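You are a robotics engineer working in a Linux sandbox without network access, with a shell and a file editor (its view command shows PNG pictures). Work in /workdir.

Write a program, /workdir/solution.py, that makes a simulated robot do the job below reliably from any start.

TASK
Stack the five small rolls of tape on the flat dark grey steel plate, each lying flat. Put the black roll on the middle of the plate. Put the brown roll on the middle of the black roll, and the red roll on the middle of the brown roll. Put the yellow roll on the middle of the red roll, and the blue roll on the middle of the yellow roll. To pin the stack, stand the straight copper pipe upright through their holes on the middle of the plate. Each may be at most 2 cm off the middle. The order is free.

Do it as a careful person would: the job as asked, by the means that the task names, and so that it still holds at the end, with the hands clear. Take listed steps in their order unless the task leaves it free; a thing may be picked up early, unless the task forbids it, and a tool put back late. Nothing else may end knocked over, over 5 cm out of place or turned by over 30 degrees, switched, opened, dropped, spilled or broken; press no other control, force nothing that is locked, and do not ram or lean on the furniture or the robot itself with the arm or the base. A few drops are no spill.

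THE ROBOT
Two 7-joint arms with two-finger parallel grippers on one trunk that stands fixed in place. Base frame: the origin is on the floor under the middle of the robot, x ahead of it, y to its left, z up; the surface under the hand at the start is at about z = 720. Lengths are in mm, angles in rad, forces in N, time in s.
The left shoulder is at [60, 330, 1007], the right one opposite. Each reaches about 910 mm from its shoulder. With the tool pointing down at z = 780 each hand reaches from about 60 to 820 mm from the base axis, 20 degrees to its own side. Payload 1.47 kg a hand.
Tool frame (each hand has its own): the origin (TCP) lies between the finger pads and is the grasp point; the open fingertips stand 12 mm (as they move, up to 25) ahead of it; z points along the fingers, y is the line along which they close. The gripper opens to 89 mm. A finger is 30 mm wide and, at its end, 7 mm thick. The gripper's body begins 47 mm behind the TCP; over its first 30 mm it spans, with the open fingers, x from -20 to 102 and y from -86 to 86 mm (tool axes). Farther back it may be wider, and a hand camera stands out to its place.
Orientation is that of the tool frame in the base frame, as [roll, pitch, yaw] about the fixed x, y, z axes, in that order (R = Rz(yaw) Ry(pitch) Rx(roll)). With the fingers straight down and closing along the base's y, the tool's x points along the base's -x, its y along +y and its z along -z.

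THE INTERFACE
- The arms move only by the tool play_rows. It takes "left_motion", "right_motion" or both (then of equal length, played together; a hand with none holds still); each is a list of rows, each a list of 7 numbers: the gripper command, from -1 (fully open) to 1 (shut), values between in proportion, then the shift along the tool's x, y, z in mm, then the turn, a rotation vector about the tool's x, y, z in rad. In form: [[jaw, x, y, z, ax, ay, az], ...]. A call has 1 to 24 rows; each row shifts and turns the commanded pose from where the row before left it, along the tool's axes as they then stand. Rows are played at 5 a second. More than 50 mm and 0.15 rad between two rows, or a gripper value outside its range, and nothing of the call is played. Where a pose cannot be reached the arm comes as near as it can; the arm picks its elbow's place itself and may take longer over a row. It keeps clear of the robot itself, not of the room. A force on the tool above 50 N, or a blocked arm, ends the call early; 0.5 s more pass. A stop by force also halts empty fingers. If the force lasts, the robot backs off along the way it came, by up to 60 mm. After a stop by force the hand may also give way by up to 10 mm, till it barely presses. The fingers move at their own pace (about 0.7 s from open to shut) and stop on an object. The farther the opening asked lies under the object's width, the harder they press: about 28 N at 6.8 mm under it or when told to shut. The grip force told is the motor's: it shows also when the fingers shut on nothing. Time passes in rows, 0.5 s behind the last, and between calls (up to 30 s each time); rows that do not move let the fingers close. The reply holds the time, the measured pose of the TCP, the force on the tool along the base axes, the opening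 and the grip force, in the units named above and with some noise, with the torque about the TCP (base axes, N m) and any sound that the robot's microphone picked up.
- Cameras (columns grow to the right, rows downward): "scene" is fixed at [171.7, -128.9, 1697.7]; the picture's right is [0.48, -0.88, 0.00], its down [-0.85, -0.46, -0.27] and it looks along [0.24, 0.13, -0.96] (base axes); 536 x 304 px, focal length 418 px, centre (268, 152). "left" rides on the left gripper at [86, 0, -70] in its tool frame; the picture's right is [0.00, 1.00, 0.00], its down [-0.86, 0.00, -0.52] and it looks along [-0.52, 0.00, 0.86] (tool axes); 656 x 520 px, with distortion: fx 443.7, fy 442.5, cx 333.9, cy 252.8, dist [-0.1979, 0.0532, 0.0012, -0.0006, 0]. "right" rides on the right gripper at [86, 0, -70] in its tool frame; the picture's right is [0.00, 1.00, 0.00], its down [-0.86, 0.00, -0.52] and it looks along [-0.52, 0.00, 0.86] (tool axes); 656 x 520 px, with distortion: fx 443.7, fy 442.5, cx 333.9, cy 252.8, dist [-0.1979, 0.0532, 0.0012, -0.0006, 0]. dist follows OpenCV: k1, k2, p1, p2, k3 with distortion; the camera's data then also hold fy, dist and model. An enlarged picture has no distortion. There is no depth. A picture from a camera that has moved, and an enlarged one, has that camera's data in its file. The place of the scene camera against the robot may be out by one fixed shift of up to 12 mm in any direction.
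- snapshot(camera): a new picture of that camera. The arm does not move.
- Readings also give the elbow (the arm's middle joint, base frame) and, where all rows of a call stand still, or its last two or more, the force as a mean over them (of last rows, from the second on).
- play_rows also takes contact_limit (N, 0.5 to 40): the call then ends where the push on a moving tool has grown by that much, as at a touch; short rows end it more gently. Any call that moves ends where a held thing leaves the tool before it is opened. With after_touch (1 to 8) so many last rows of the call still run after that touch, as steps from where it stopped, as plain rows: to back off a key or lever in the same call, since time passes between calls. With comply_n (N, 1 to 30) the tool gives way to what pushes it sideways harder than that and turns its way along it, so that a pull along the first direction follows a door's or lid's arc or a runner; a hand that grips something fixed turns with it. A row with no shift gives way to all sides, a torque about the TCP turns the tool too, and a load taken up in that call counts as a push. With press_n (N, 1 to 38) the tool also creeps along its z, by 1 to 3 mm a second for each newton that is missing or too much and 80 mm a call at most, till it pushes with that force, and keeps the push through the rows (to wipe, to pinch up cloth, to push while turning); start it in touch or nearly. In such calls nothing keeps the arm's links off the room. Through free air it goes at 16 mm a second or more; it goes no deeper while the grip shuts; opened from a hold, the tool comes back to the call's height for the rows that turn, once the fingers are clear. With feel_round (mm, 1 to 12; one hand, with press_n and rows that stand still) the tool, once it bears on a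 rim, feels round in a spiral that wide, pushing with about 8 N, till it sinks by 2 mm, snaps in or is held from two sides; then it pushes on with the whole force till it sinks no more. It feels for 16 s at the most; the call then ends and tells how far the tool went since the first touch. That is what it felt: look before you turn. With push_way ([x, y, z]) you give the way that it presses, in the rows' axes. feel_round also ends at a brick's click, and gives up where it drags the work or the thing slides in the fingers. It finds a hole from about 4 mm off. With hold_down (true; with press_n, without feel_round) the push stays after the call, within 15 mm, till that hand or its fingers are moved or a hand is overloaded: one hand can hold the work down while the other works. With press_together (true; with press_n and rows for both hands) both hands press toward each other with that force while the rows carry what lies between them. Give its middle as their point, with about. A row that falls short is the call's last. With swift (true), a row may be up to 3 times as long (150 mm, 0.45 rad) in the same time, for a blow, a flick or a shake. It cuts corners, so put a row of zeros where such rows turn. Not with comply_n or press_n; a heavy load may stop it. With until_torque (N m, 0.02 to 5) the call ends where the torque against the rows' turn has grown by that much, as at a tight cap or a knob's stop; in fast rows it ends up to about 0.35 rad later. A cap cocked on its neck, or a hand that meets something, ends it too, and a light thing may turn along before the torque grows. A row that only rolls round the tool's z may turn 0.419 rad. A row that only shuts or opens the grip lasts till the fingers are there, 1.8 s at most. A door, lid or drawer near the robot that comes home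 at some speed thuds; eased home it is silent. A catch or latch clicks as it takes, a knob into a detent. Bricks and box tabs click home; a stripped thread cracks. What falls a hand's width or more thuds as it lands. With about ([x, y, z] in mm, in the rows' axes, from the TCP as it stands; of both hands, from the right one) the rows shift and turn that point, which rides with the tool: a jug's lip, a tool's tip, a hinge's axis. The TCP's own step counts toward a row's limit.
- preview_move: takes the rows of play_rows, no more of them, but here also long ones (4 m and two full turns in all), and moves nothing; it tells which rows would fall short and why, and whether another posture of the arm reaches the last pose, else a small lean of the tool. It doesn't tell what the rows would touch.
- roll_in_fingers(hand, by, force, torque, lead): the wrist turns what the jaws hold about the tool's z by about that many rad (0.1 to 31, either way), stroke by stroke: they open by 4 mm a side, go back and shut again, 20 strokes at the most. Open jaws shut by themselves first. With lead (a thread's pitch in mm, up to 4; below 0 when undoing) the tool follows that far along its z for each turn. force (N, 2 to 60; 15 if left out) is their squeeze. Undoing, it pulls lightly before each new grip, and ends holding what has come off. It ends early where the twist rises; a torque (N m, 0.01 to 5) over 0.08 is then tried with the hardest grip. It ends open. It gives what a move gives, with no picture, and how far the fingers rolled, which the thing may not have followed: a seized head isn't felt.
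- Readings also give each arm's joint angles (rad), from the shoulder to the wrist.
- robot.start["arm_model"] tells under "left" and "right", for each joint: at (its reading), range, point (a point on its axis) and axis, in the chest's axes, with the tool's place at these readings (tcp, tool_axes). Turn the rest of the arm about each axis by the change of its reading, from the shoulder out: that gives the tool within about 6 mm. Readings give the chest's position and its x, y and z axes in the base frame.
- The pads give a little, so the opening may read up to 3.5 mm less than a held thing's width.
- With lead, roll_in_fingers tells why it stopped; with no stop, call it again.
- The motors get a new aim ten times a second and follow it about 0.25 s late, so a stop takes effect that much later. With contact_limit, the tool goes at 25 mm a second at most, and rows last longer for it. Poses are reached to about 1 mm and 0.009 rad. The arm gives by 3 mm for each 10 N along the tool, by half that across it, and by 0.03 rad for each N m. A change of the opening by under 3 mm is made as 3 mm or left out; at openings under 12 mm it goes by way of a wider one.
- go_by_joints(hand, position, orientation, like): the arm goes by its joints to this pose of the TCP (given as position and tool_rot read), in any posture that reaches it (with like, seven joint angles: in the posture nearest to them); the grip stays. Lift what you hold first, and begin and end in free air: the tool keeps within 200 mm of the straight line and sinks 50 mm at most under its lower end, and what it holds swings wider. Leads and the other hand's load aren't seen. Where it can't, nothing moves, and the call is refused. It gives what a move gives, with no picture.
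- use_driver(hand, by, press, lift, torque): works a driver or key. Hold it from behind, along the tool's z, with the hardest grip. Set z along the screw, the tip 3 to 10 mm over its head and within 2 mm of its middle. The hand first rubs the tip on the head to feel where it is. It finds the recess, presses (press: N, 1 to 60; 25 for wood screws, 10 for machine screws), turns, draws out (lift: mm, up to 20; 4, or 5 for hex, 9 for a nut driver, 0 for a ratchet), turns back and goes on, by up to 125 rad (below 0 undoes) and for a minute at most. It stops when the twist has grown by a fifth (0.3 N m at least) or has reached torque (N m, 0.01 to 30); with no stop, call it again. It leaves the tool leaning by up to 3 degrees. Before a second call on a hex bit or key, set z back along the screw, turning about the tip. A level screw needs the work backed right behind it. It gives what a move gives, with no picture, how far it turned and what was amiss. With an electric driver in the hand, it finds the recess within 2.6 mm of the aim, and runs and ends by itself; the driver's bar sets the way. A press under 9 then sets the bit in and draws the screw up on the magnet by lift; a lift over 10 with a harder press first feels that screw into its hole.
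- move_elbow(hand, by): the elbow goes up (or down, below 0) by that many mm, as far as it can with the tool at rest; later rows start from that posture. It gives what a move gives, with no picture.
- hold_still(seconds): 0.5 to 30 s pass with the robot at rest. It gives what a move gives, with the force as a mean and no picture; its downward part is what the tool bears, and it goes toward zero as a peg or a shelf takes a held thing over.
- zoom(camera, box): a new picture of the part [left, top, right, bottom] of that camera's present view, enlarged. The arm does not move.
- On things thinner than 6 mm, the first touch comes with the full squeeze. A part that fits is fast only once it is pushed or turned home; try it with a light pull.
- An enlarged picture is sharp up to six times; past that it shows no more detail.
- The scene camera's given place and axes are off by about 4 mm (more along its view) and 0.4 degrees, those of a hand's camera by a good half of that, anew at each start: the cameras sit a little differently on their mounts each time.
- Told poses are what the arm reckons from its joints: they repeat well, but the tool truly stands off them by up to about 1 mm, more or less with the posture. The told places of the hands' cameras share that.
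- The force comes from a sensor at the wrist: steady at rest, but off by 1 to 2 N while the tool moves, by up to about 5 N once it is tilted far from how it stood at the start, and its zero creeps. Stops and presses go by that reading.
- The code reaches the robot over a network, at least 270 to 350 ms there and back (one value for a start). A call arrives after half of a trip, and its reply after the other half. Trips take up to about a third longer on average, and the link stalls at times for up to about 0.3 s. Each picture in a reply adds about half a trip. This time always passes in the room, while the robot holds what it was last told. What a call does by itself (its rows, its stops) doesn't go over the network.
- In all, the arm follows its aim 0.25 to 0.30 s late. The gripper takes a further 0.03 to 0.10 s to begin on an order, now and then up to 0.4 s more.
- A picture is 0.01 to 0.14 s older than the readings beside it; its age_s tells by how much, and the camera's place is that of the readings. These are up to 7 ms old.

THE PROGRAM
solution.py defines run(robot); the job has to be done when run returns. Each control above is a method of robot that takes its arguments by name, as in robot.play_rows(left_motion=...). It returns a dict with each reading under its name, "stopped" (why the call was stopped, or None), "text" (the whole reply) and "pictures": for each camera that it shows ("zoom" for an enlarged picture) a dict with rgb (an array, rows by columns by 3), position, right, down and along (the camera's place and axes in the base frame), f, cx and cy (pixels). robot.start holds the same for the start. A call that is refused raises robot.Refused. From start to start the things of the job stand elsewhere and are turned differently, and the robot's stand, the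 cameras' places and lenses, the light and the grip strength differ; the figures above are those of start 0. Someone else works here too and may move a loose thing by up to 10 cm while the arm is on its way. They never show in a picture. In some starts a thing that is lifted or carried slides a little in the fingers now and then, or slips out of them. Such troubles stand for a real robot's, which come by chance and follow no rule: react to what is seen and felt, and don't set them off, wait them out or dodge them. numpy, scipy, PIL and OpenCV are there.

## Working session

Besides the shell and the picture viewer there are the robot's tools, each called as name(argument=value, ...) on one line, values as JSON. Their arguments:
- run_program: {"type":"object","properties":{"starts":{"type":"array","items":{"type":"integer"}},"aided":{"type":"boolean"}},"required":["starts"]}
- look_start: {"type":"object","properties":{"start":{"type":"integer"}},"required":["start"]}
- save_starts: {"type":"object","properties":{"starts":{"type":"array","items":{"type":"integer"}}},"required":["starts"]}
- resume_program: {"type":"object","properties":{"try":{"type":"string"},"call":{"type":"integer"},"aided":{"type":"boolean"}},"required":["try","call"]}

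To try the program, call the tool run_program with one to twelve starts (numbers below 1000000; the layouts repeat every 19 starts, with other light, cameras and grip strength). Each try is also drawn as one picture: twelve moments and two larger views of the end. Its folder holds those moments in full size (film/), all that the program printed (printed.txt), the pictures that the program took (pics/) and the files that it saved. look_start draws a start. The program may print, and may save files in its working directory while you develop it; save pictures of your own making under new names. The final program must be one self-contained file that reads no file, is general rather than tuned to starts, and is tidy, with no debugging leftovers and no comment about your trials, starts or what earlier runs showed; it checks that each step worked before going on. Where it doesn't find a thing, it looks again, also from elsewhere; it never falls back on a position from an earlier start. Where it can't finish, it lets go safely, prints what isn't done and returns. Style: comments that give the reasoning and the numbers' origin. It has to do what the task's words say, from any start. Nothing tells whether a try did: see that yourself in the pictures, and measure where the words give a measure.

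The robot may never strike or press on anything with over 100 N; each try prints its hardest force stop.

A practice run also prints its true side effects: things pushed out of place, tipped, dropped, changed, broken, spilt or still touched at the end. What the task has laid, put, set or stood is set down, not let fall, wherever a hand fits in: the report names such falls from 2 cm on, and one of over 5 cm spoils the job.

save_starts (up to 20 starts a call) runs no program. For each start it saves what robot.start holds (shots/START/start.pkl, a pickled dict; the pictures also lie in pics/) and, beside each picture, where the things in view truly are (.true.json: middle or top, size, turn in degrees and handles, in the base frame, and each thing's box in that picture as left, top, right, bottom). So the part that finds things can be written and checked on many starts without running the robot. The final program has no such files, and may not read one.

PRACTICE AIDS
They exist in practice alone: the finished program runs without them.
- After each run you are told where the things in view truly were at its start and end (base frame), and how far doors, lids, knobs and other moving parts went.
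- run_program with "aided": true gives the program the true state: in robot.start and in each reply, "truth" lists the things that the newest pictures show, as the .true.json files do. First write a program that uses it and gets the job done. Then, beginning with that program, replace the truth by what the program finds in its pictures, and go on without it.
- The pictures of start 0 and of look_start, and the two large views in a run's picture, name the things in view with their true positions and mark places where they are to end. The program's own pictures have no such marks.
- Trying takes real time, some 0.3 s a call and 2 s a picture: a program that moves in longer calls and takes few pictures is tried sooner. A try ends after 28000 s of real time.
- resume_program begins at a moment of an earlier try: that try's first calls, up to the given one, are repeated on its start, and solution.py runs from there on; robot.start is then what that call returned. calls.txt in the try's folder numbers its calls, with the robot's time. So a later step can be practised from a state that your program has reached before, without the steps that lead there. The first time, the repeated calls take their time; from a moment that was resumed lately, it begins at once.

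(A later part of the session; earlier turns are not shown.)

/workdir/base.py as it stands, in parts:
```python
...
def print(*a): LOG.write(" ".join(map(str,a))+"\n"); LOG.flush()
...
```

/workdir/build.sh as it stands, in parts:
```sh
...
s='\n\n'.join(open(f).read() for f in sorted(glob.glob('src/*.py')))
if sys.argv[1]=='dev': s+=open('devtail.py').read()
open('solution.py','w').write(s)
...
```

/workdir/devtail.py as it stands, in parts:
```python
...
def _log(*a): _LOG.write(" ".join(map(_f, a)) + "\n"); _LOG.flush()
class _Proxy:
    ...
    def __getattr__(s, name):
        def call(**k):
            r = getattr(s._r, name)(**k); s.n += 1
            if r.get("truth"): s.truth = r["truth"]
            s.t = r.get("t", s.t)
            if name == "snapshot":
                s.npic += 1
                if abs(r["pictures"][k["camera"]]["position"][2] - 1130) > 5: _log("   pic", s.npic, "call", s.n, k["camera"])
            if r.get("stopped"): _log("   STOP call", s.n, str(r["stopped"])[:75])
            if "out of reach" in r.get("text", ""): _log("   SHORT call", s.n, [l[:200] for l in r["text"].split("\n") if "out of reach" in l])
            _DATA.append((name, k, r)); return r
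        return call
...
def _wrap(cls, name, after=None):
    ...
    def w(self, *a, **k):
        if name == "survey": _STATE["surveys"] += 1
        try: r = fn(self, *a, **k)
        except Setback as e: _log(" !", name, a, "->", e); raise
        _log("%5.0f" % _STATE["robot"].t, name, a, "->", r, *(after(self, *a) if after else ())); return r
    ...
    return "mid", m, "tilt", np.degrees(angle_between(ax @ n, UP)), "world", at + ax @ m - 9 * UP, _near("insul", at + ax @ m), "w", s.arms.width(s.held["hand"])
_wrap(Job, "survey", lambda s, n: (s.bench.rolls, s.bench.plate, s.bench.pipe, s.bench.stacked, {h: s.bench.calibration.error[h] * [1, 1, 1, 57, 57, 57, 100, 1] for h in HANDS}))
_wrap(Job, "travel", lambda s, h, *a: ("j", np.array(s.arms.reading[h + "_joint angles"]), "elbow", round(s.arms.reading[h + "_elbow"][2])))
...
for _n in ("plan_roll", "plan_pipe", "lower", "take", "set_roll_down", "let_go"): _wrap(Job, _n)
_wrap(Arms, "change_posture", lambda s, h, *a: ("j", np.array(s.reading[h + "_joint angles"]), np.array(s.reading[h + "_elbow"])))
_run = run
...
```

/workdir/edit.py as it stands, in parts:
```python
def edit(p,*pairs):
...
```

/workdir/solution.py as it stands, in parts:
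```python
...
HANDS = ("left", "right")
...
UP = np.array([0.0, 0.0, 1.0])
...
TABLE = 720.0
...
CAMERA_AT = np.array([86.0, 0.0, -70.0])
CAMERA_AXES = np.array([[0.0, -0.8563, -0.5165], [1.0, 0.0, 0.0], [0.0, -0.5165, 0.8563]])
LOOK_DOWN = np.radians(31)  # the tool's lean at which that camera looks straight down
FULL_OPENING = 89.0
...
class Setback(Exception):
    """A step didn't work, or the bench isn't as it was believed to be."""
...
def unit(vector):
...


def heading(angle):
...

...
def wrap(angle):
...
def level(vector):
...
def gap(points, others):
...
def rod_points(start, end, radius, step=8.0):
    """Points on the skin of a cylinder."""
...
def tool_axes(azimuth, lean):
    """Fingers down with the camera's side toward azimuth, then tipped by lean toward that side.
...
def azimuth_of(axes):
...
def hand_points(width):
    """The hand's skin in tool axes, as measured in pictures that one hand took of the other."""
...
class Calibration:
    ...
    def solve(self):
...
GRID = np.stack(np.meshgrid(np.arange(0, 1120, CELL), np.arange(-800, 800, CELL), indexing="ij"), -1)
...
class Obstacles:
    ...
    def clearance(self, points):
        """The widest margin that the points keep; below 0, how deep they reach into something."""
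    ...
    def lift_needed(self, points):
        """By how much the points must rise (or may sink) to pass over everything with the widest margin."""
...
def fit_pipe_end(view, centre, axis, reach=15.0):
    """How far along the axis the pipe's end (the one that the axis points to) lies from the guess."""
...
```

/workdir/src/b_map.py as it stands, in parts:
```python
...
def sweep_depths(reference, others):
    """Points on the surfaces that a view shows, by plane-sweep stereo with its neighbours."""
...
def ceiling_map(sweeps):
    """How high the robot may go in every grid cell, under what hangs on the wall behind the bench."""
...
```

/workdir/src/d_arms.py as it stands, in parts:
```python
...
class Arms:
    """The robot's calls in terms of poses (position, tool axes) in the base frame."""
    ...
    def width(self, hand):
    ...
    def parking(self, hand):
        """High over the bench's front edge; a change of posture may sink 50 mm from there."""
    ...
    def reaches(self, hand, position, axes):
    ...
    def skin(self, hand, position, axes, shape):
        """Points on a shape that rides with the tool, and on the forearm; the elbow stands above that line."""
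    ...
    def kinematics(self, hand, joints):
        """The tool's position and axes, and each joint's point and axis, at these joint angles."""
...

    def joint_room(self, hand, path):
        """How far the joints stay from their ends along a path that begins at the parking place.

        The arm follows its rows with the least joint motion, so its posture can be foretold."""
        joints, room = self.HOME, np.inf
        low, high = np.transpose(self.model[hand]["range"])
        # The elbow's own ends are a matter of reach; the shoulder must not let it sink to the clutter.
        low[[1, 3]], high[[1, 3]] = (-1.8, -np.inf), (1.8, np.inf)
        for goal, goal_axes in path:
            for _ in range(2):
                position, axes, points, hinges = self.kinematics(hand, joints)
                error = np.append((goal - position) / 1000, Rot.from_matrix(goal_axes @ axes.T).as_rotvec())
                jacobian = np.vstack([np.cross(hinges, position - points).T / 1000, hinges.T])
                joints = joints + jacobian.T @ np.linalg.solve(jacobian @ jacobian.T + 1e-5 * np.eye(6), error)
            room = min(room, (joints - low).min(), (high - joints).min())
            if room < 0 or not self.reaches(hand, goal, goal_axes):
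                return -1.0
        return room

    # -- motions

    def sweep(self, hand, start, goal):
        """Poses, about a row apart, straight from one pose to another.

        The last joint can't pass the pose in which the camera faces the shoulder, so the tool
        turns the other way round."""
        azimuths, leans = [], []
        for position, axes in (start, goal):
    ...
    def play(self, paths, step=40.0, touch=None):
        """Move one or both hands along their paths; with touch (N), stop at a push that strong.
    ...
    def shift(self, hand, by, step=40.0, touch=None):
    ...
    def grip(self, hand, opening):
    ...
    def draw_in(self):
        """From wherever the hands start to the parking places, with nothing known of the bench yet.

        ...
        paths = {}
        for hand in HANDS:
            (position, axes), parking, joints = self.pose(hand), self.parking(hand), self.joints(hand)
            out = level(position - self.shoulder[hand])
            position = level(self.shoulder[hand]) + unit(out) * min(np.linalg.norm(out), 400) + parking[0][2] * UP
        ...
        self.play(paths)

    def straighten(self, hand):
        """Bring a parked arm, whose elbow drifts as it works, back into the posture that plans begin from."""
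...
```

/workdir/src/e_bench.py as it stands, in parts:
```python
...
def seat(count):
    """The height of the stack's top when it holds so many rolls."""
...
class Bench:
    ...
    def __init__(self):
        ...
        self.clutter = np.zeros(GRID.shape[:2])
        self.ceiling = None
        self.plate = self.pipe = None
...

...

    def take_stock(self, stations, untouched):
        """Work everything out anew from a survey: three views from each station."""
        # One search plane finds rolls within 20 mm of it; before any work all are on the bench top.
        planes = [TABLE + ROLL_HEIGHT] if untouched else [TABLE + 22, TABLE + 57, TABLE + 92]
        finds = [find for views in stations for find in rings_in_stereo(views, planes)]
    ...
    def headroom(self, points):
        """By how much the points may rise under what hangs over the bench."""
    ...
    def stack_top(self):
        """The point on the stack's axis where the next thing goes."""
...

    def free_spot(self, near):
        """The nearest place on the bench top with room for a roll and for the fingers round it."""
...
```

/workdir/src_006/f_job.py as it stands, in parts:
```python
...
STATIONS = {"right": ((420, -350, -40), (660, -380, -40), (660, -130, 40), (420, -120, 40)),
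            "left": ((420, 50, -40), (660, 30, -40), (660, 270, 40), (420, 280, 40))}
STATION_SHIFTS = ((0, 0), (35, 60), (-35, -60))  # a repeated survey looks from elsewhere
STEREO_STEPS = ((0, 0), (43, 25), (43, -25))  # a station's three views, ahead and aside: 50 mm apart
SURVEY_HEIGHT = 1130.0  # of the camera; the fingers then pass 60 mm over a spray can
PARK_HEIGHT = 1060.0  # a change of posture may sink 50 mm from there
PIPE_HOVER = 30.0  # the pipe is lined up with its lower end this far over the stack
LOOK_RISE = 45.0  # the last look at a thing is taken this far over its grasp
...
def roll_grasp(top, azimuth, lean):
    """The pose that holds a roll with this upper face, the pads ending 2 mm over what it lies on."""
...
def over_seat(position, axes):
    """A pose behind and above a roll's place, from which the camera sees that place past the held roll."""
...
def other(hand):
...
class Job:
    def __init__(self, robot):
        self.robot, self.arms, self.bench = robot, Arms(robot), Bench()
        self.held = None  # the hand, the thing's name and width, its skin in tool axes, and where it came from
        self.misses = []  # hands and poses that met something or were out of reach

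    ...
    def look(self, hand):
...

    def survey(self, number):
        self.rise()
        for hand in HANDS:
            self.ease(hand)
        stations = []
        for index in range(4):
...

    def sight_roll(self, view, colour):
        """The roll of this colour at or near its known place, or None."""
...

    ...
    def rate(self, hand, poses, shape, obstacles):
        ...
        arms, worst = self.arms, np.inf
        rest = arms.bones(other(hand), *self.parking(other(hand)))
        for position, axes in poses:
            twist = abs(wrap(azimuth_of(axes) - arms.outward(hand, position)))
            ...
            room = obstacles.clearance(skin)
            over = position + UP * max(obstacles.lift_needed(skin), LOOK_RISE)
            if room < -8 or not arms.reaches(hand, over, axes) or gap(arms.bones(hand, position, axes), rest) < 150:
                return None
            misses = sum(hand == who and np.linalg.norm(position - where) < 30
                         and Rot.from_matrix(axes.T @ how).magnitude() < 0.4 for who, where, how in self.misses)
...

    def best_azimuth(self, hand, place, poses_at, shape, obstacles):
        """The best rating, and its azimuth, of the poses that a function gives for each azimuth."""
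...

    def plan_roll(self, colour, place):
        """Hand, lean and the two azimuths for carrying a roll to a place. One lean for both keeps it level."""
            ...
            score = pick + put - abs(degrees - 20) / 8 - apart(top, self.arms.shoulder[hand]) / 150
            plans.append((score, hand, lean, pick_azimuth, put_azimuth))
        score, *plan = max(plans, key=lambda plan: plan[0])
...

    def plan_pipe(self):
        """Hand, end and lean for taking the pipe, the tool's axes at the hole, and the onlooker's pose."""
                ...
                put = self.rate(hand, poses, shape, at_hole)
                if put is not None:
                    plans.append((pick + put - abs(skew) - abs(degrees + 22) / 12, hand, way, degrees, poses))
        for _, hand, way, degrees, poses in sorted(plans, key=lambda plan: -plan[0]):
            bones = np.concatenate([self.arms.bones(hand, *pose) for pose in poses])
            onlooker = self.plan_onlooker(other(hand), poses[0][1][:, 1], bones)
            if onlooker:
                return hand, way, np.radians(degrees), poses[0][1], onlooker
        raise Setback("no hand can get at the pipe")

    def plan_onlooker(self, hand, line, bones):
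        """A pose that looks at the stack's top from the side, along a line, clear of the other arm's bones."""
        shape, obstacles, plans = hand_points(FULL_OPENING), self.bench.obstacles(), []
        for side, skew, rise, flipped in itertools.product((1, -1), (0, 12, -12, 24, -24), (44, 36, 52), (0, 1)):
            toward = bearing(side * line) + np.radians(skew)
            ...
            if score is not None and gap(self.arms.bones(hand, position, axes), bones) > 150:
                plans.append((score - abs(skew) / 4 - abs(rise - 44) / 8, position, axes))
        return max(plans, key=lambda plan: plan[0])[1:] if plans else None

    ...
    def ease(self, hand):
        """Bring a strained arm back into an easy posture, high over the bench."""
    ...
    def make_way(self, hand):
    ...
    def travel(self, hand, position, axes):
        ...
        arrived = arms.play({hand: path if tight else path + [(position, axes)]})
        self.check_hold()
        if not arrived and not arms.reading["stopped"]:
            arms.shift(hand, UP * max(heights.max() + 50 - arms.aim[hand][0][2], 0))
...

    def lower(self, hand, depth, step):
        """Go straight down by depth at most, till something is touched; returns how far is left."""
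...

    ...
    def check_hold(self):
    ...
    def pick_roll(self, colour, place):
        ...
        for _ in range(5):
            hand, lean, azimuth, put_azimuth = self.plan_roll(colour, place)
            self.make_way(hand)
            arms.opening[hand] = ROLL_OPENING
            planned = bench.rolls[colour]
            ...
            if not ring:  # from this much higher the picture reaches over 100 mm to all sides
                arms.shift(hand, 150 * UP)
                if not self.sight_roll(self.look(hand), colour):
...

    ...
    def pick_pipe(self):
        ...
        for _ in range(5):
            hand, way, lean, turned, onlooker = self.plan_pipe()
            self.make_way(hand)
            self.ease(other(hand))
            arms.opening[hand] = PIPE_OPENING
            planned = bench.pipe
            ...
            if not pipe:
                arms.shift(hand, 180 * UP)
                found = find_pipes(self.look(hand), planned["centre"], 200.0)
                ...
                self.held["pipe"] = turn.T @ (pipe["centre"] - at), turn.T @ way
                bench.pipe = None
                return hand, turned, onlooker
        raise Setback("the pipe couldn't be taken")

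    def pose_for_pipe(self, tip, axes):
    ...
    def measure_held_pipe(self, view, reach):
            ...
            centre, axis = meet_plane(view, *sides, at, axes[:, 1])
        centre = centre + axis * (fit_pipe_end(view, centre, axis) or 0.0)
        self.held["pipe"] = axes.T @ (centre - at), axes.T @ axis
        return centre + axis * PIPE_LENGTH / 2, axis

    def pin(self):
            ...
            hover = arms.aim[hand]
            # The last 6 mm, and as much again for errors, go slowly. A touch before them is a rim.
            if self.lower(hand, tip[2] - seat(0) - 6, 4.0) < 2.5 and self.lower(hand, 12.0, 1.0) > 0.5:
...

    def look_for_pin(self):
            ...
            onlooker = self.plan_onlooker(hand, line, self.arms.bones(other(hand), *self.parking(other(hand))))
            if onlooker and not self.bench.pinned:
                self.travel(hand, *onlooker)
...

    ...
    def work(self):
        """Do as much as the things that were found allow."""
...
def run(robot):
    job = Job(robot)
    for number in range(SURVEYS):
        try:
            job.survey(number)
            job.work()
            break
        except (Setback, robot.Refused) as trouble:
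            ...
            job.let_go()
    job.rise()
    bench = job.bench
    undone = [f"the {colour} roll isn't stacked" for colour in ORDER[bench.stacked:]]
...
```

View /workdir/runs/006_start12/film.png

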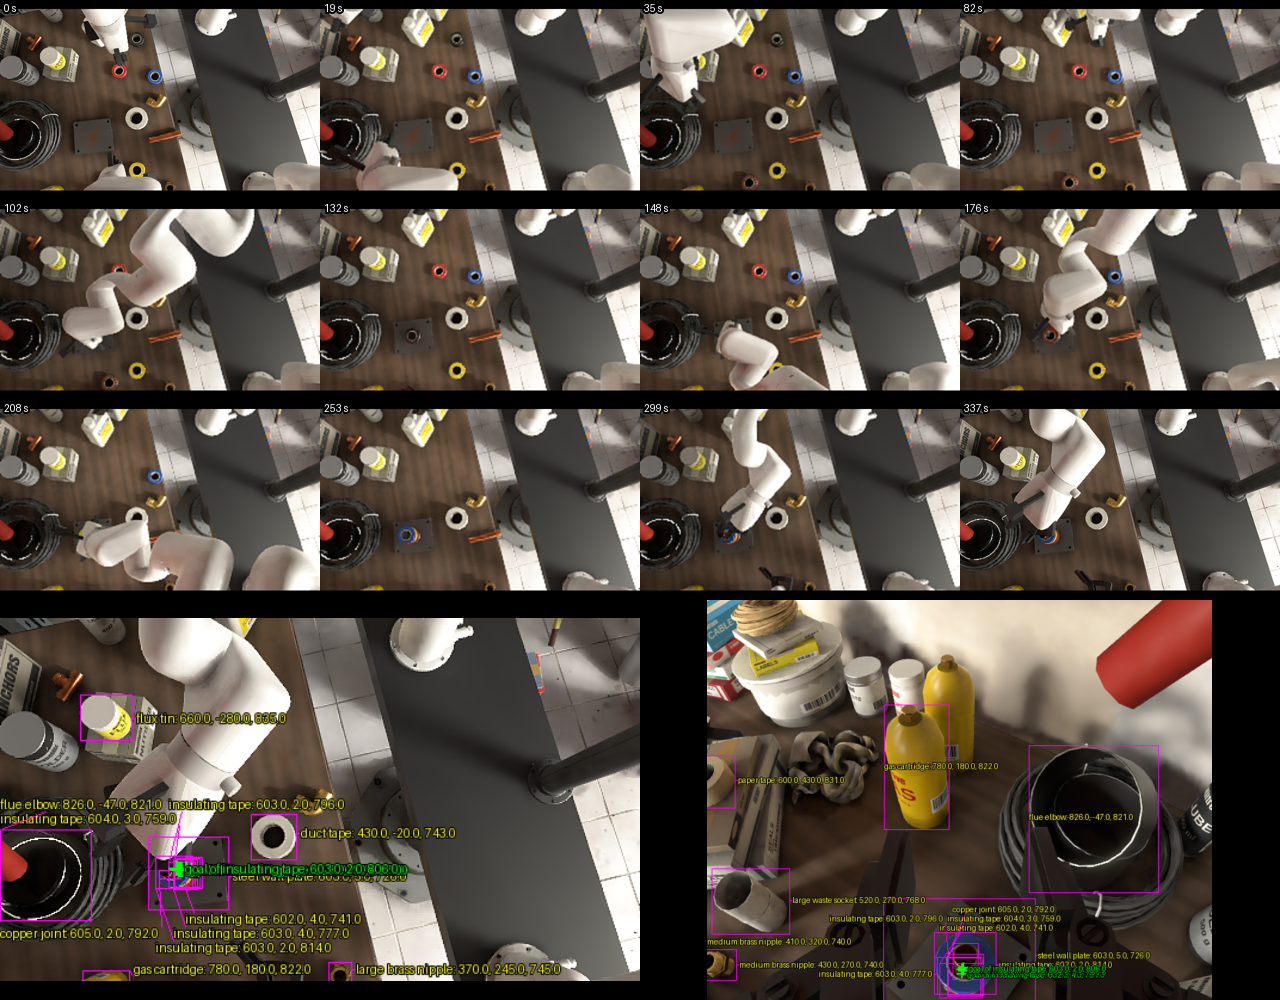

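```bash
cd /workdir && cat > /tmp/e.py <<'E'
exec(open('/workdir/edit.py').read())
edit('src/d_arms.py',
 (('    def joint_room','    # -- motions'),'''    def foretell(self, hand, path):
        """Points on the forearm all along a path from the parking place; None if a joint would near its end.

        The arm follows its rows with the least joint motion, so its posture can be worked out."""
        joints, forearm = self.HOME, []
        # 0.3 rad are kept in hand for corrections. The elbow's ends are a matter of reach.
        low, high = np.transpose(self.model[hand]["range"]) + np.outer([0.3, -0.3], [1, 1, 1, 0, 1, 1, 1])
        for goal, goal_axes in path:
            for _ in range(2):
                position, axes, points, hinges = self.kinematics(hand, joints)
                error = np.append((goal - position) / 1000, Rot.from_matrix(goal_axes @ axes.T).as_rotvec())
                jacobian = np.vstack([np.cross(hinges, position - points).T / 1000, hinges.T])
                joints = joints + jacobian.T @ np.linalg.solve(jacobian @ jacobian.T + 1e-5 * np.eye(6), error)
            if (joints < low).any() or (joints > high).any() or not self.reaches(hand, goal, goal_axes):
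                return None
            # The forearm runs 340 mm along the fifth joint's axis and bulges along the sixth's.
            back = hinges[4] * np.sign(hinges[4] @ (points[3] - points[4]))
            rod = rod_points(points[4] - 45 * back, points[4] + 380 * back, 52, 25)
            forearm += [rod + aside * hinges[5] for aside in (-55, 0, 55)]
        return np.concatenate(forearm)

'''))
edit('src/e_bench.py',('self.ceiling = None','self.ceiling = np.full(GRID.shape[:2], np.inf)'))
edit('src/f_job.py',
 (('STEREO_STEPS =','PIPE_HOVER ='),'''STEREO_STEPS = ((0, 0, 0), (25, -43, 0), (-25, -43, 0))  # a station's three views in the camera's axes
SURVEY_HEIGHT = 1130.0  # of the camera; the fingers then pass 60 mm over a spray can
'''),
 ('        self.held = None  #','        self.knows_ceiling = False\n        self.held = None  #'),
 (('    def survey(self','    def sight_roll'),'''    def scan(self, stations):
        """Three pictures, 50 mm apart, from each station (the camera's place and the tool's axes) of each hand."""
        arms, triples = self.arms, []
        for hand in HANDS:
            self.park(hand)
        for pair in zip(*(stations[hand] for hand in HANDS)):
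            views = {hand: [] for hand in HANDS}
            for step in STEREO_STEPS:
                goals = [(eye + axes @ (CAMERA_AXES @ step - CAMERA_AT), axes) for eye, axes in pair]
                if not arms.play({hand: arms.sweep(hand, arms.aim[hand], goal) for hand, goal in zip(HANDS, goals)}):
                    raise Setback("a hand didn't get to its place in the survey")
                for hand in HANDS:
                    views[hand].append(self.look(hand))
            triples += views.values()
        return triples

    def survey(self, number):
        bench = self.bench
        if not self.knows_ceiling:
            # Looking ahead and 15 degrees down, the cameras see all that hangs as low as the wrists go.
            axes = tool_axes(0.0, LOOK_DOWN + np.radians(75))
            triples = self.scan({hand: [(np.array([380.0, side * y, 1240.0]), axes) for y in (170, 300)]
                                 for hand, side in zip(HANDS, (1, -1))})
            bench.ceiling = ceiling_map([sweep_depths(views[0], views[1:]) for views in triples])
            self.knows_ceiling = True
        # The stereo steps and the camera's own body take up 70 mm ahead of a station.
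        farthest = GRID[..., 0][bench.ceiling < SURVEY_HEIGHT + 50].min(initial=np.inf) - 70
        ahead, aside = STATION_SHIFTS[number % 3]
        bench.take_stock(self.scan({hand: [(np.array([min(x + ahead, farthest), y + aside, SURVEY_HEIGHT]),
                                            tool_axes(np.radians(degrees), LOOK_DOWN))
                                           for x, y, degrees in STATIONS[hand]] for hand in HANDS}))

'''),
 ('*self.parking(other(hand)))\n        for position','*arms.parking(other(hand)))\n        for position'),
 (('            over = position + UP * max(','            misses = sum('),'''            lift = max(obstacles.lift_needed(skin), LOOK_RISE)
            if (room < -8 or self.bench.headroom(skin) < lift or not arms.reaches(hand, position + lift * UP, axes)
                    or gap(arms.bones(hand, position, axes), rest) < 150):
                return None
'''),
 ('    def best_azimuth(','''    def route(self, hand, start, goal, shape, obstacles):
        """Poses from over one pose to over another, as high as the clutter asks; None if there's no way."""
        straight = self.arms.sweep(hand, start, goal)
        arch = np.sin(np.linspace(0, np.pi, len(straight)))
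        for bow in (0, 60, 120):  # toward the robot, to pass in front of what hangs over the bench
            poses = [(at - bow * share * heading(0), axes) for (at, axes), share in zip(straight, arch)]
            skins = [self.arms.skin(hand, *pose, shape) for pose in poses]
            z = np.array([at[2] for at, _ in poses])
            need = ndimage.maximum_filter1d(z + [max(obstacles.lift_needed(skin), 0) for skin in skins], 3)
            lifts = np.minimum(np.maximum.accumulate(need), np.maximum.accumulate(need[::-1])[::-1]) - z
            if all(self.bench.headroom(skin) >= lift for skin, lift in zip(skins, lifts)):
                return [(at + lift * UP, axes) for (at, axes), lift in zip(poses, lifts)]
        return None

    def workable(self, hand, stops, shape, obstacles):
        """Whether the whole arm gets from its parking place through these poses and back."""
        arms, path = self.arms, []
        stops = [arms.parking(hand), *stops, arms.parking(hand)]
        for start, goal in zip(stops, stops[1:]):
            way = self.route(hand, start, goal, shape, obstacles)
            if way is None:
                return False
            path += arms.sweep(hand, start, way[0]) + way + arms.sweep(hand, way[-1], goal)
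        forearm = arms.foretell(hand, path)
        return forearm is not None and obstacles.clearance(forearm) >= 10 and self.bench.headroom(forearm) >= 0

    def best_azimuth('''),
 (('            plans.append((score, hand, lean','    def plan_pipe'),'''            if score > -np.inf:
                plans.append((score, hand, lean, pick_azimuth, put_azimuth))
        for _, hand, lean, pick_azimuth, put_azimuth in sorted(plans, key=lambda plan: -plan[0]):
            put = roll_grasp(goal, put_azimuth, lean)
            if self.workable(hand, [roll_grasp(top, pick_azimuth, lean), over_seat(*put), put], shape, at_pick):
                return hand, lean, pick_azimuth, put_azimuth
        raise Setback(f"no hand can get at the {colour} roll")

'''),
 (('                if put is not None:','    def plan_onlooker'),'''                if put is not None:
                    twist = abs(wrap(azimuth_of(turned) - azimuth_of(axes)))
                    stops = [(position, axes), (position + bench.inward(bench.pipe["centre"]), axes), *poses[::-1]]
                    plans.append((pick + put - abs(skew) - 4 * twist - abs(degrees + 22) / 12, hand, way, degrees, stops))
        for _, hand, way, degrees, stops in sorted(plans, key=lambda plan: -plan[0]):
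            if self.workable(hand, stops, shape, at_hole):
                turned, bones = stops[-1][1], np.concatenate([self.arms.bones(hand, *pose) for pose in stops[-2:]])
                onlooker = self.plan_onlooker(other(hand), turned[:, 1], bones)
                if onlooker:
                    return hand, way, np.radians(degrees), turned, onlooker
        raise Setback("no hand can get at the pipe")

'''),
 (('                plans.append((score - abs(skew) / 4','    def lower(self'),'''                plans.append((score - abs(skew) / 4 - abs(rise - 44) / 8, (position, axes)))
        return next((pose for _, pose in sorted(plans, key=lambda plan: -plan[0])
                     if self.workable(hand, [pose], shape, obstacles)), None)

    # -- moving

    def shape(self, hand):
        """The skin of the hand and of what it holds, in tool axes."""
        shape = hand_points(self.arms.width(hand))
        return np.concatenate([shape, self.held["skin"]]) if self.held and self.held["hand"] == hand else shape

    def travel(self, hand, position, axes, down=True):
        """Go up as far as the clutter asks, across, and down; the way down is felt for where room is short."""
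        arms, obstacles, shape = self.arms, self.bench.obstacles(), self.shape(hand)
        path = self.route(hand, arms.aim[hand], (position, axes), shape, obstacles)
        tight = obstacles.clearance(arms.skin(hand, position, axes, shape)) < 15
        # The arm lags behind its rows and would cut the two corners, so each gets a row at rest.
        arrived = path and arms.play({hand: path[:1] + path + path[-1:] + [(position, axes)] * (down and not tight)})
        self.check_hold()
        if arrived and down and tight:
            arrived = arms.play({hand: [(position, axes)]}, 5.0, touch=7.0)
            self.check_hold()
        if not arrived:
            self.misses.append((hand, position, axes))
            raise Setback(f"the {hand} hand didn't get to {np.round(position)}")

    def rise(self, hand, by, step=40.0, touch=None):
        """Go straight up by so much, or as far as what hangs over the bench allows."""
        room = self.bench.headroom(self.arms.skin(hand, *self.arms.aim[hand], self.shape(hand)))
        self.arms.shift(hand, np.clip(room, 0, by) * UP, step, touch)

    def park(self, hand):
        """Go to the parking place and into the posture that all plans begin from."""
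        arms = self.arms
        for _ in range(5):
            try:
                if np.linalg.norm(arms.aim[hand][0] - arms.parking(hand)[0]) > 10:
                    self.travel(hand, *arms.parking(hand))
                return arms.straighten(hand)
            except Setback:
                # Up and toward the shoulder leads away from the things, and eases the joints.
                self.rise(hand, 30.0, 5.0, touch=7.0)
                arms.shift(hand, 40 * unit(level(arms.shoulder[hand] - arms.aim[hand][0])), 5.0, touch=7.0)
        raise Setback(f"the {hand} hand can't get back to its parking place")

    def park_both(self):
        """The higher hand goes first: the other may be under it."""
        for hand in sorted(HANDS, key=lambda hand: -self.arms.aim[hand][0][2]):
            self.park(hand)

'''),
 ('''        for hand in HANDS:
            self.park(hand)
        for pair''','''        self.park_both()
        for pair'''),
 ('''        self.rise()
        for hand in HANDS:
            self.arms.grip(hand, FULL_OPENING)
''',''),
 ('''        arms, triples = self.arms, []
''','''        arms, triples = self.arms, []
        self.park_both()
        arms.opening = dict.fromkeys(HANDS, FULL_OPENING)
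'''),
 ('''        arms.opening = dict.fromkeys(HANDS, FULL_OPENING)
        self.park_both()
''','''        arms.opening = dict.fromkeys(HANDS, FULL_OPENING)
'''),
 ('''            hand, lean, azimuth, put_azimuth = self.plan_roll(colour, place)
            self.make_way(hand)
''','''            self.park_both()
            hand, lean, azimuth, put_azimuth = self.plan_roll(colour, place)
'''),
 ('arms.shift(hand, 150 * UP)','self.rise(hand, 150.0)'),
 ('''            hand, way, lean, turned, onlooker = self.plan_pipe()
            self.make_way(hand)
            self.ease(other(hand))
''','''            self.park_both()
            hand, way, lean, turned, onlooker = self.plan_pipe()
'''),
 ('arms.shift(hand, 180 * UP)','self.rise(hand, 180.0)'),
 ('''                bench.pipe = None
                return hand''','''                bench.pipe = None
                # A pipe rolls, so it's brought well over the bench before it's lifted and turned.
                self.travel(hand, position + bench.inward(pipe["centre"]), axes, down=False)
                return hand'''),
 ('''        centre = centre + axis * (fit_pipe_end(view, centre, axis) or 0.0)
''',''),
 (('            # The last 6 mm, and as much again','            self.check_hold()\n            arms.play({hand: [hover]}'),
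 '''            # The lowest roll's rim lies 18 mm over the plate: a touch before the last 13 is a rim. From
            # there it goes slowly, and the touch may be early or late if the pipe has slid in the fingers.
            if self.lower(hand, tip[2] - seat(0) - 12, 4.0) < 2 and self.lower(hand, 22.0, 1.2) > 0.5:
                break
'''),
 (('            self.make_way(hand)\n            line','            if onlooker and'),'''            self.park_both()
            line = self.bench.stack_top() - self.arms.shoulder[hand]
            onlooker = self.plan_onlooker(hand, line, self.arms.bones(other(hand), *self.arms.parking(other(hand))))
'''),
 ('''    job = Job(robot)
''','''    job = Job(robot)
    job.arms.draw_in()
'''),
 ('''    job.rise()
''','''    try:
        job.park_both()
    except (Setback, robot.Refused) as trouble:
        print("At the end:", trouble)
'''))
edit('src/e_bench.py',
 ('def take_stock(self, stations, untouched):','def take_stock(self, stations):'),
 ('if untouched else [TABLE + 22','if not any(self.moves.values()) else [TABLE + 22'),
 ('    def free_spot(','''    def inward(self, place):
        """A step of up to 100 mm away from the bench's front edge that ends well before the stack."""
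        return np.clip(self.plate["centre"][0] - 100 - place[0], 0, 100) * heading(0)

    def free_spot('''))
edit('devtail.py',('_wrap(Arms, "change_posture"','_wrap(Arms, "straighten"'),
 ('if "out of reach" in r.get("text", ""): _log("   SHORT call", s.n, [l[:200] for l in r["text"].split("\\n") if "out of reach" in l])',
  'for l in r.get("text", "").split("\\n"):\n                if "out of reach" in l or "leant" in l or "heard" in l: _log("   NOTE call", s.n, l[:200])'),
 ('if abs(r["pictures"][k["camera"]]["position"][2] - 1130) > 5:','if r["pictures"][k["camera"]]["position"][2] < 1125:'),
 ('{h: s.bench.calibration','"front", GRID[..., 0][s.bench.ceiling < 1180].min(initial=9999), {h: s.bench.calibration'),
 ('''        try: r = fn(self, *a, **k)''','''        if name == "straighten" and np.abs(self.joints(a[0]) - self.HOME).max() <= 0.15: return
        try: r = fn(self, *a, **k)'''))
E
python3 /tmp/e.py && ./build.sh dev && python3 - <<'E'
s=open('/workdir/solution.py').read()
s=s.replace("            job.work()\n","")
open('/workdir/solution.py','w').write(s)
E
cat > /tmp/a.py <<'E'
exec(open('/workdir/dev.py').read())
class R: Refused=Exception
R.start=pickle.load(open('shots/0/start.pkl','rb')); A=Arms(R)
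def chk(h,stops):
    stops=[A.parking(h)]+stops+[A.parking(h)]
    path=[p for a,b in zip(stops,stops[1:]) for p in A.sweep(h,a,b)]
    t=time.time(); f=A.foretell(h,path); return len(path),None if f is None else (f[:,2].min().round(),f[:,0].max().round(),np.abs(f[:,1]).max().round()),round(time.time()-t,2)
for h,side in zip(HANDS,(1,-1)):
    ax=tool_axes(0,LOOK_DOWN+np.radians(75))
    print(chk(h,[(np.array([380.,side*y,1240])+ax@(CAMERA_AXES@s-CAMERA_AT),ax) for y in (170,300) for s in STEREO_STEPS]))
    for a,b in STATION_SHIFTS:
      for far in (590,700):
        st=[(np.array([min(x+a,far),y+b,1130.]),tool_axes(np.radians(d),LOOK_DOWN)) for x,y,d in STATIONS[h]]
        print(' ',chk(h,[(e+ax@(CAMERA_AXES@s-CAMERA_AT),ax) for e,ax in st for s in STEREO_STEPS]))
E
python3 /tmp/a.py
```

```text
1771 lines
(41, (np.float64(948.0), np.float64(455.0), np.float64(500.0)), 0.02)
  (65, (np.float64(1121.0), np.float64(541.0), np.float64(581.0)), 0.02)
  (69, (np.float64(1121.0), np.float64(598.0), np.float64(646.0)), 0.02)
  (61, (np.float64(1120.0), np.float64(532.0), np.float64(564.0)), 0.02)
  (67, (np.float64(1120.0), np.float64(616.0), np.float64(678.0)), 0.02)
  (69, (np.float64(1121.0), np.float64(551.0), np.float64(593.0)), 0.02)
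  (71, (np.float64(1122.0), np.float64(583.0), np.float64(618.0)), 0.03)
(42, (np.float64(947.0), np.float64(339.0), np.float64(593.0)), 0.01)
  (64, (np.float64(1120.0), np.float64(522.0), np.float64(446.0)), 0.02)
  (68, (np.float64(1065.0), np.float64(611.0), np.float64(616.0)), 0.02)
  (64, (np.float64(1120.0), np.float64(533.0), np.float64(437.0)), 0.02)
  (70, (np.float64(1124.0), np.float64(675.0), np.float64(681.0)), 0.02)
  (65, (np.float64(1121.0), np.float64(514.0), np.float64(501.0)), 0.02)
  (67, (np.float64(1121.0), np.float64(552.0), np.float64(504.0)), 0.02)
```

run_program(starts=[14,3,10,16], aided=true)

```text
start 14: the program ran to its end; ended at 125 s after 66 calls; force stops 0; side effects: none; picture: runs/008_start14/film.png
truly, at the start (base frame, mm): insulating tape middle [341.0, -283.0, 729.0], turned -63.0 degrees; steel wall plate middle [580.0, -45.0, 726.0], turned -90.0 degrees; insulating tape middle [641.0, 148.0, 729.0], turned -126.0 degrees; insulating tape middle [471.0, -192.0, 729.0], turned -109.0 degrees; insulating tape middle [456.0, 169.0, 729.0], turned 122.0 degrees; insulating tape middle [332.0, -195.0, 729.0], turned 10.0 degrees; copper joint middle [343.0, 70.0, 731.0], turned -90.0 degrees; flux tin middle [660.0, -280.0, 835.0], turned -130.0 degrees; additive bottle middle [489.0, -381.0, 805.0], turned -132.0 degrees; small carton middle [660.0, -283.0, 760.0], turned -110.0 degrees; large waste socket middle [520.0, 270.0, 768.0], turned -152.0 degrees; spray can middle [660.0, -505.0, 840.0], turned -135.0 degrees; paper tape middle [600.0, 430.0, 831.0], turned -152.0 degrees; gas cartridge middle [780.0, 180.0, 822.0], turned -120.0 degrees; small carton middle [600.0, 427.0, 808.0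], turned -140.0 degrees; small carton middle [600.0, 430.0, 782.0], turned -144.0 degrees
truly, at the end (base frame, mm): insulating tape middle [341.0, -283.0, 729.0], turned -63.0 degrees; steel wall plate middle [580.0, -45.0, 726.0], turned -90.0 degrees; insulating tape middle [641.0, 148.0, 729.0], turned -126.0 degrees; insulating tape middle [471.0, -192.0, 729.0], turned -109.0 degrees; insulating tape middle [456.0, 169.0, 729.0], turned 122.0 degrees; insulating tape middle [332.0, -195.0, 729.0], turned 10.0 degrees; copper joint middle [343.0, 70.0, 731.0], turned -90.0 degrees; additive bottle middle [489.0, -381.0, 805.0], turned -132.0 degrees; paper tape middle [600.0, 430.0, 831.0], turned -152.0 degrees; additive bottle middle [399.0, -471.0, 805.0], turned -132.0 degrees; large waste socket middle [520.0, 270.0, 768.0], turned -152.0 degrees; small carton middle [600.0, 427.0, 808.0], turned -140.0 degrees; flux tin middle [660.0, -280.0, 835.0], turned -130.0 degrees; medium brass nipple middle [410.0, 320.0, 740.0], turned -10.0 degrees; medium brass nipple middle [430.0, 270.0, 740.0], turned 10.0 degrees; large brass nipple middle [350.0, 290.0, 745.0], turned -50.0 degrees
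Not done: the black roll isn't stacked; the brown roll isn't stacked; the red roll isn't stacked; the yellow roll isn't stacked; the blue roll isn't stacked; the pipe isn't standing in the stack

start 3: the program ran to its end; ended at 131 s after 66 calls; force stops 0; side effects: none; picture: runs/008_start3/film.png
truly, at the start (base frame, mm): insulating tape middle [395.0, -350.0, 729.0], turned -143.0 degrees; steel wall plate middle [671.0, -87.0, 726.0], turned 93.0 degrees; insulating tape middle [708.0, 141.0, 729.0], turned 42.0 degrees; insulating tape middle [385.0, -225.0, 729.0], turned -120.0 degrees; insulating tape middle [620.0, 91.0, 729.0], turned -96.0 degrees; insulating tape middle [469.0, -178.0, 729.0], turned -89.0 degrees; copper joint middle [393.0, 70.0, 731.0], turned -90.0 degrees; additive bottle middle [449.0, -471.0, 805.0], turned -132.0 degrees; duct tape middle [480.0, -20.0, 743.0], turned -125.0 degrees; large brass nipple middle [420.0, 245.0, 745.0], turned -30.0 degrees; brass elbow middle [395.0, -70.0, 735.0], turned -134.0 degrees; large waste socket middle [570.0, 270.0, 768.0], turned -152.0 degrees; medium brass nipple middle [480.0, 270.0, 740.0], turned 10.0 degrees; large brass nipple middle [400.0, 290.0, 745.0], turned -50.0 degrees; medium brass nipple middle [460.0, 320.0, 740.0], turned -10.0 degrees; large brass nipple middle [390.0, 335.0, 745.0], turned -70.0 degrees
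truly, at the end (base frame, mm): insulating tape middle [395.0, -350.0, 729.0], turned -143.0 degrees; steel wall plate middle [671.0, -87.0, 726.0], turned 93.0 degrees; insulating tape middle [708.0, 141.0, 729.0], turned 42.0 degrees; insulating tape middle [385.0, -225.0, 729.0], turned -120.0 degrees; insulating tape middle [620.0, 91.0, 729.0], turned -96.0 degrees; insulating tape middle [469.0, -178.0, 729.0], turned -89.0 degrees; copper joint middle [393.0, 70.0, 731.0], turned -90.0 degrees; additive bottle middle [539.0, -381.0, 805.0], turned -132.0 degrees; additive bottle middle [449.0, -471.0, 805.0], turned -132.0 degrees; large brass nipple middle [390.0, 335.0, 745.0], turned -70.0 degrees; large brass nipple middle [400.0, 290.0, 745.0], turned -50.0 degrees; medium brass nipple middle [460.0, 320.0, 740.0], turned -10.0 degrees; large waste socket middle [570.0, 270.0, 768.0], turned -152.0 degrees; medium brass nipple middle [400.0, 375.0, 740.0], turned -90.0 degrees; large brass nipple middle [420.0, 245.0, 745.0], turned -30.0 degrees; paper tape middle [650.0, 430.0, 831.0], turned -152.0 degrees
Not done: the black roll isn't stacked; the brown roll isn't stacked; the red roll isn't stacked; the yellow roll isn't stacked; the blue roll isn't stacked; the pipe isn't standing in the stack

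start 10: the program ran to its end; ended at 123 s after 66 calls; force stops 0; side effects: none; picture: runs/008_start10/film.png
truly, at the start (base frame, mm): insulating tape middle [432.0, -382.0, 729.0], turned -156.0 degrees; steel wall plate middle [693.0, -72.0, 726.0], turned 33.0 degrees; insulating tape middle [711.0, 143.0, 729.0], turned 9.0 degrees; insulating tape middle [610.0, -293.0, 729.0], turned -146.0 degrees; insulating tape middle [547.0, 88.0, 729.0], turned -6.0 degrees; insulating tape middle [447.0, -230.0, 729.0], turned -134.0 degrees; copper joint middle [443.0, 20.0, 731.0], turned -90.0 degrees; large brass nipple middle [470.0, 195.0, 745.0], turned -30.0 degrees; large brass nipple middle [450.0, 240.0, 745.0], turned -50.0 degrees; medium brass nipple middle [530.0, 220.0, 740.0], turned 10.0 degrees; additive bottle middle [589.0, -431.0, 805.0], turned -132.0 degrees; large waste socket middle [620.0, 220.0, 768.0], turned -152.0 degrees; duct tape middle [530.0, -70.0, 743.0], turned -125.0 degrees; large brass nipple middle [440.0, 285.0, 745.0], turned -70.0 degrees; medium brass nipple middle [510.0, 270.0, 740.0], turned -10.0 degrees; additive bottle middle [499.0, -521.0, 805.0], turned -132.0 degrees
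truly, at the end (base frame, mm): insulating tape middle [432.0, -382.0, 729.0], turned -156.0 degrees; steel wall plate middle [693.0, -72.0, 726.0], turned 33.0 degrees; insulating tape middle [711.0, 143.0, 729.0], turned 9.0 degrees; insulating tape middle [610.0, -293.0, 729.0], turned -146.0 degrees; insulating tape middle [547.0, 88.0, 729.0], turned -6.0 degrees; insulating tape middle [447.0, -230.0, 729.0], turned -134.0 degrees; copper joint middle [443.0, 20.0, 731.0], turned -90.0 degrees; large brass nipple middle [440.0, 285.0, 745.0], turned -70.0 degrees; medium brass nipple middle [450.0, 325.0, 740.0], turned -90.0 degrees; additive bottle middle [589.0, -431.0, 805.0], turned -132.0 degrees; large brass nipple middle [450.0, 240.0, 745.0], turned -50.0 degrees; additive bottle middle [499.0, -521.0, 805.0], turned -132.0 degrees; medium brass nipple middle [510.0, 270.0, 740.0], turned -10.0 degrees; small carton middle [490.0, 434.0, 746.0], turned -94.0 degrees; large brass nipple middle [470.0, 195.0, 745.0], turned -30.0 degrees; medium brass nipple middle [530.0, 220.0, 740.0], turned 10.0 degrees
Not done: the black roll isn't stacked; the brown roll isn't stacked; the red roll isn't stacked; the yellow roll isn't stacked; the blue roll isn't stacked; the pipe isn't standing in the stack

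start 16: the program ran to its end; ended at 121 s after 65 calls; force stops 0; side effects: none; picture: runs/008_start16/film.png
truly, at the start (base frame, mm): insulating tape middle [440.0, -293.0, 729.0], turned 164.0 degrees; steel wall plate middle [701.0, -42.0, 726.0], turned -12.0 degrees; insulating tape middle [514.0, 165.0, 729.0], turned -80.0 degrees; insulating tape middle [638.0, -213.0, 729.0], turned -156.0 degrees; insulating tape middle [611.0, 121.0, 729.0], turned -26.0 degrees; insulating tape middle [499.0, -179.0, 729.0], turned 5.0 degrees; copper joint middle [443.0, 70.0, 731.0], turned -90.0 degrees; additive bottle middle [589.0, -381.0, 805.0], turned -132.0 degrees; additive bottle middle [499.0, -471.0, 805.0], turned -132.0 degrees; large brass nipple middle [470.0, 245.0, 745.0], turned -30.0 degrees; flux tin middle [760.0, -280.0, 835.0], turned -130.0 degrees; duct tape middle [530.0, -20.0, 743.0], turned -125.0 degrees; large brass nipple middle [450.0, 290.0, 745.0], turned -50.0 degrees; medium brass nipple middle [530.0, 270.0, 740.0], turned 10.0 degrees; large waste socket middle [620.0, 270.0, 768.0], turned -152.0 degrees; brass elbow middle [445.0, -70.0, 735.0], turned -134.0 degrees
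truly, at the end (base frame, mm): insulating tape middle [440.0, -293.0, 729.0], turned 164.0 degrees; steel wall plate middle [701.0, -42.0, 726.0], turned -12.0 degrees; insulating tape middle [514.0, 165.0, 729.0], turned -80.0 degrees; insulating tape middle [638.0, -213.0, 729.0], turned -156.0 degrees; insulating tape middle [611.0, 121.0, 729.0], turned -26.0 degrees; insulating tape middle [499.0, -179.0, 729.0], turned 5.0 degrees; copper joint middle [443.0, 70.0, 731.0], turned -90.0 degrees; additive bottle middle [499.0, -471.0, 805.0], turned -132.0 degrees; additive bottle middle [589.0, -381.0, 805.0], turned -132.0 degrees; large brass nipple middle [440.0, 335.0, 745.0], turned -70.0 degrees; large brass nipple middle [450.0, 290.0, 745.0], turned -50.0 degrees; medium brass nipple middle [450.0, 375.0, 740.0], turned -90.0 degrees; large brass nipple middle [470.0, 245.0, 745.0], turned -30.0 degrees; medium brass nipple middle [510.0, 320.0, 740.0], turned -10.0 degrees; medium brass nipple middle [530.0, 270.0, 740.0], turned 10.0 degrees; large waste socket middle [620.0, 270.0, 768.0], turned -152.0 degrees
Not done: the black roll isn't stacked; the brown roll isn't stacked; the red roll isn't stacked; the yellow roll isn't stacked; the blue roll isn't stacked; the pipe isn't standing in the stack
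```

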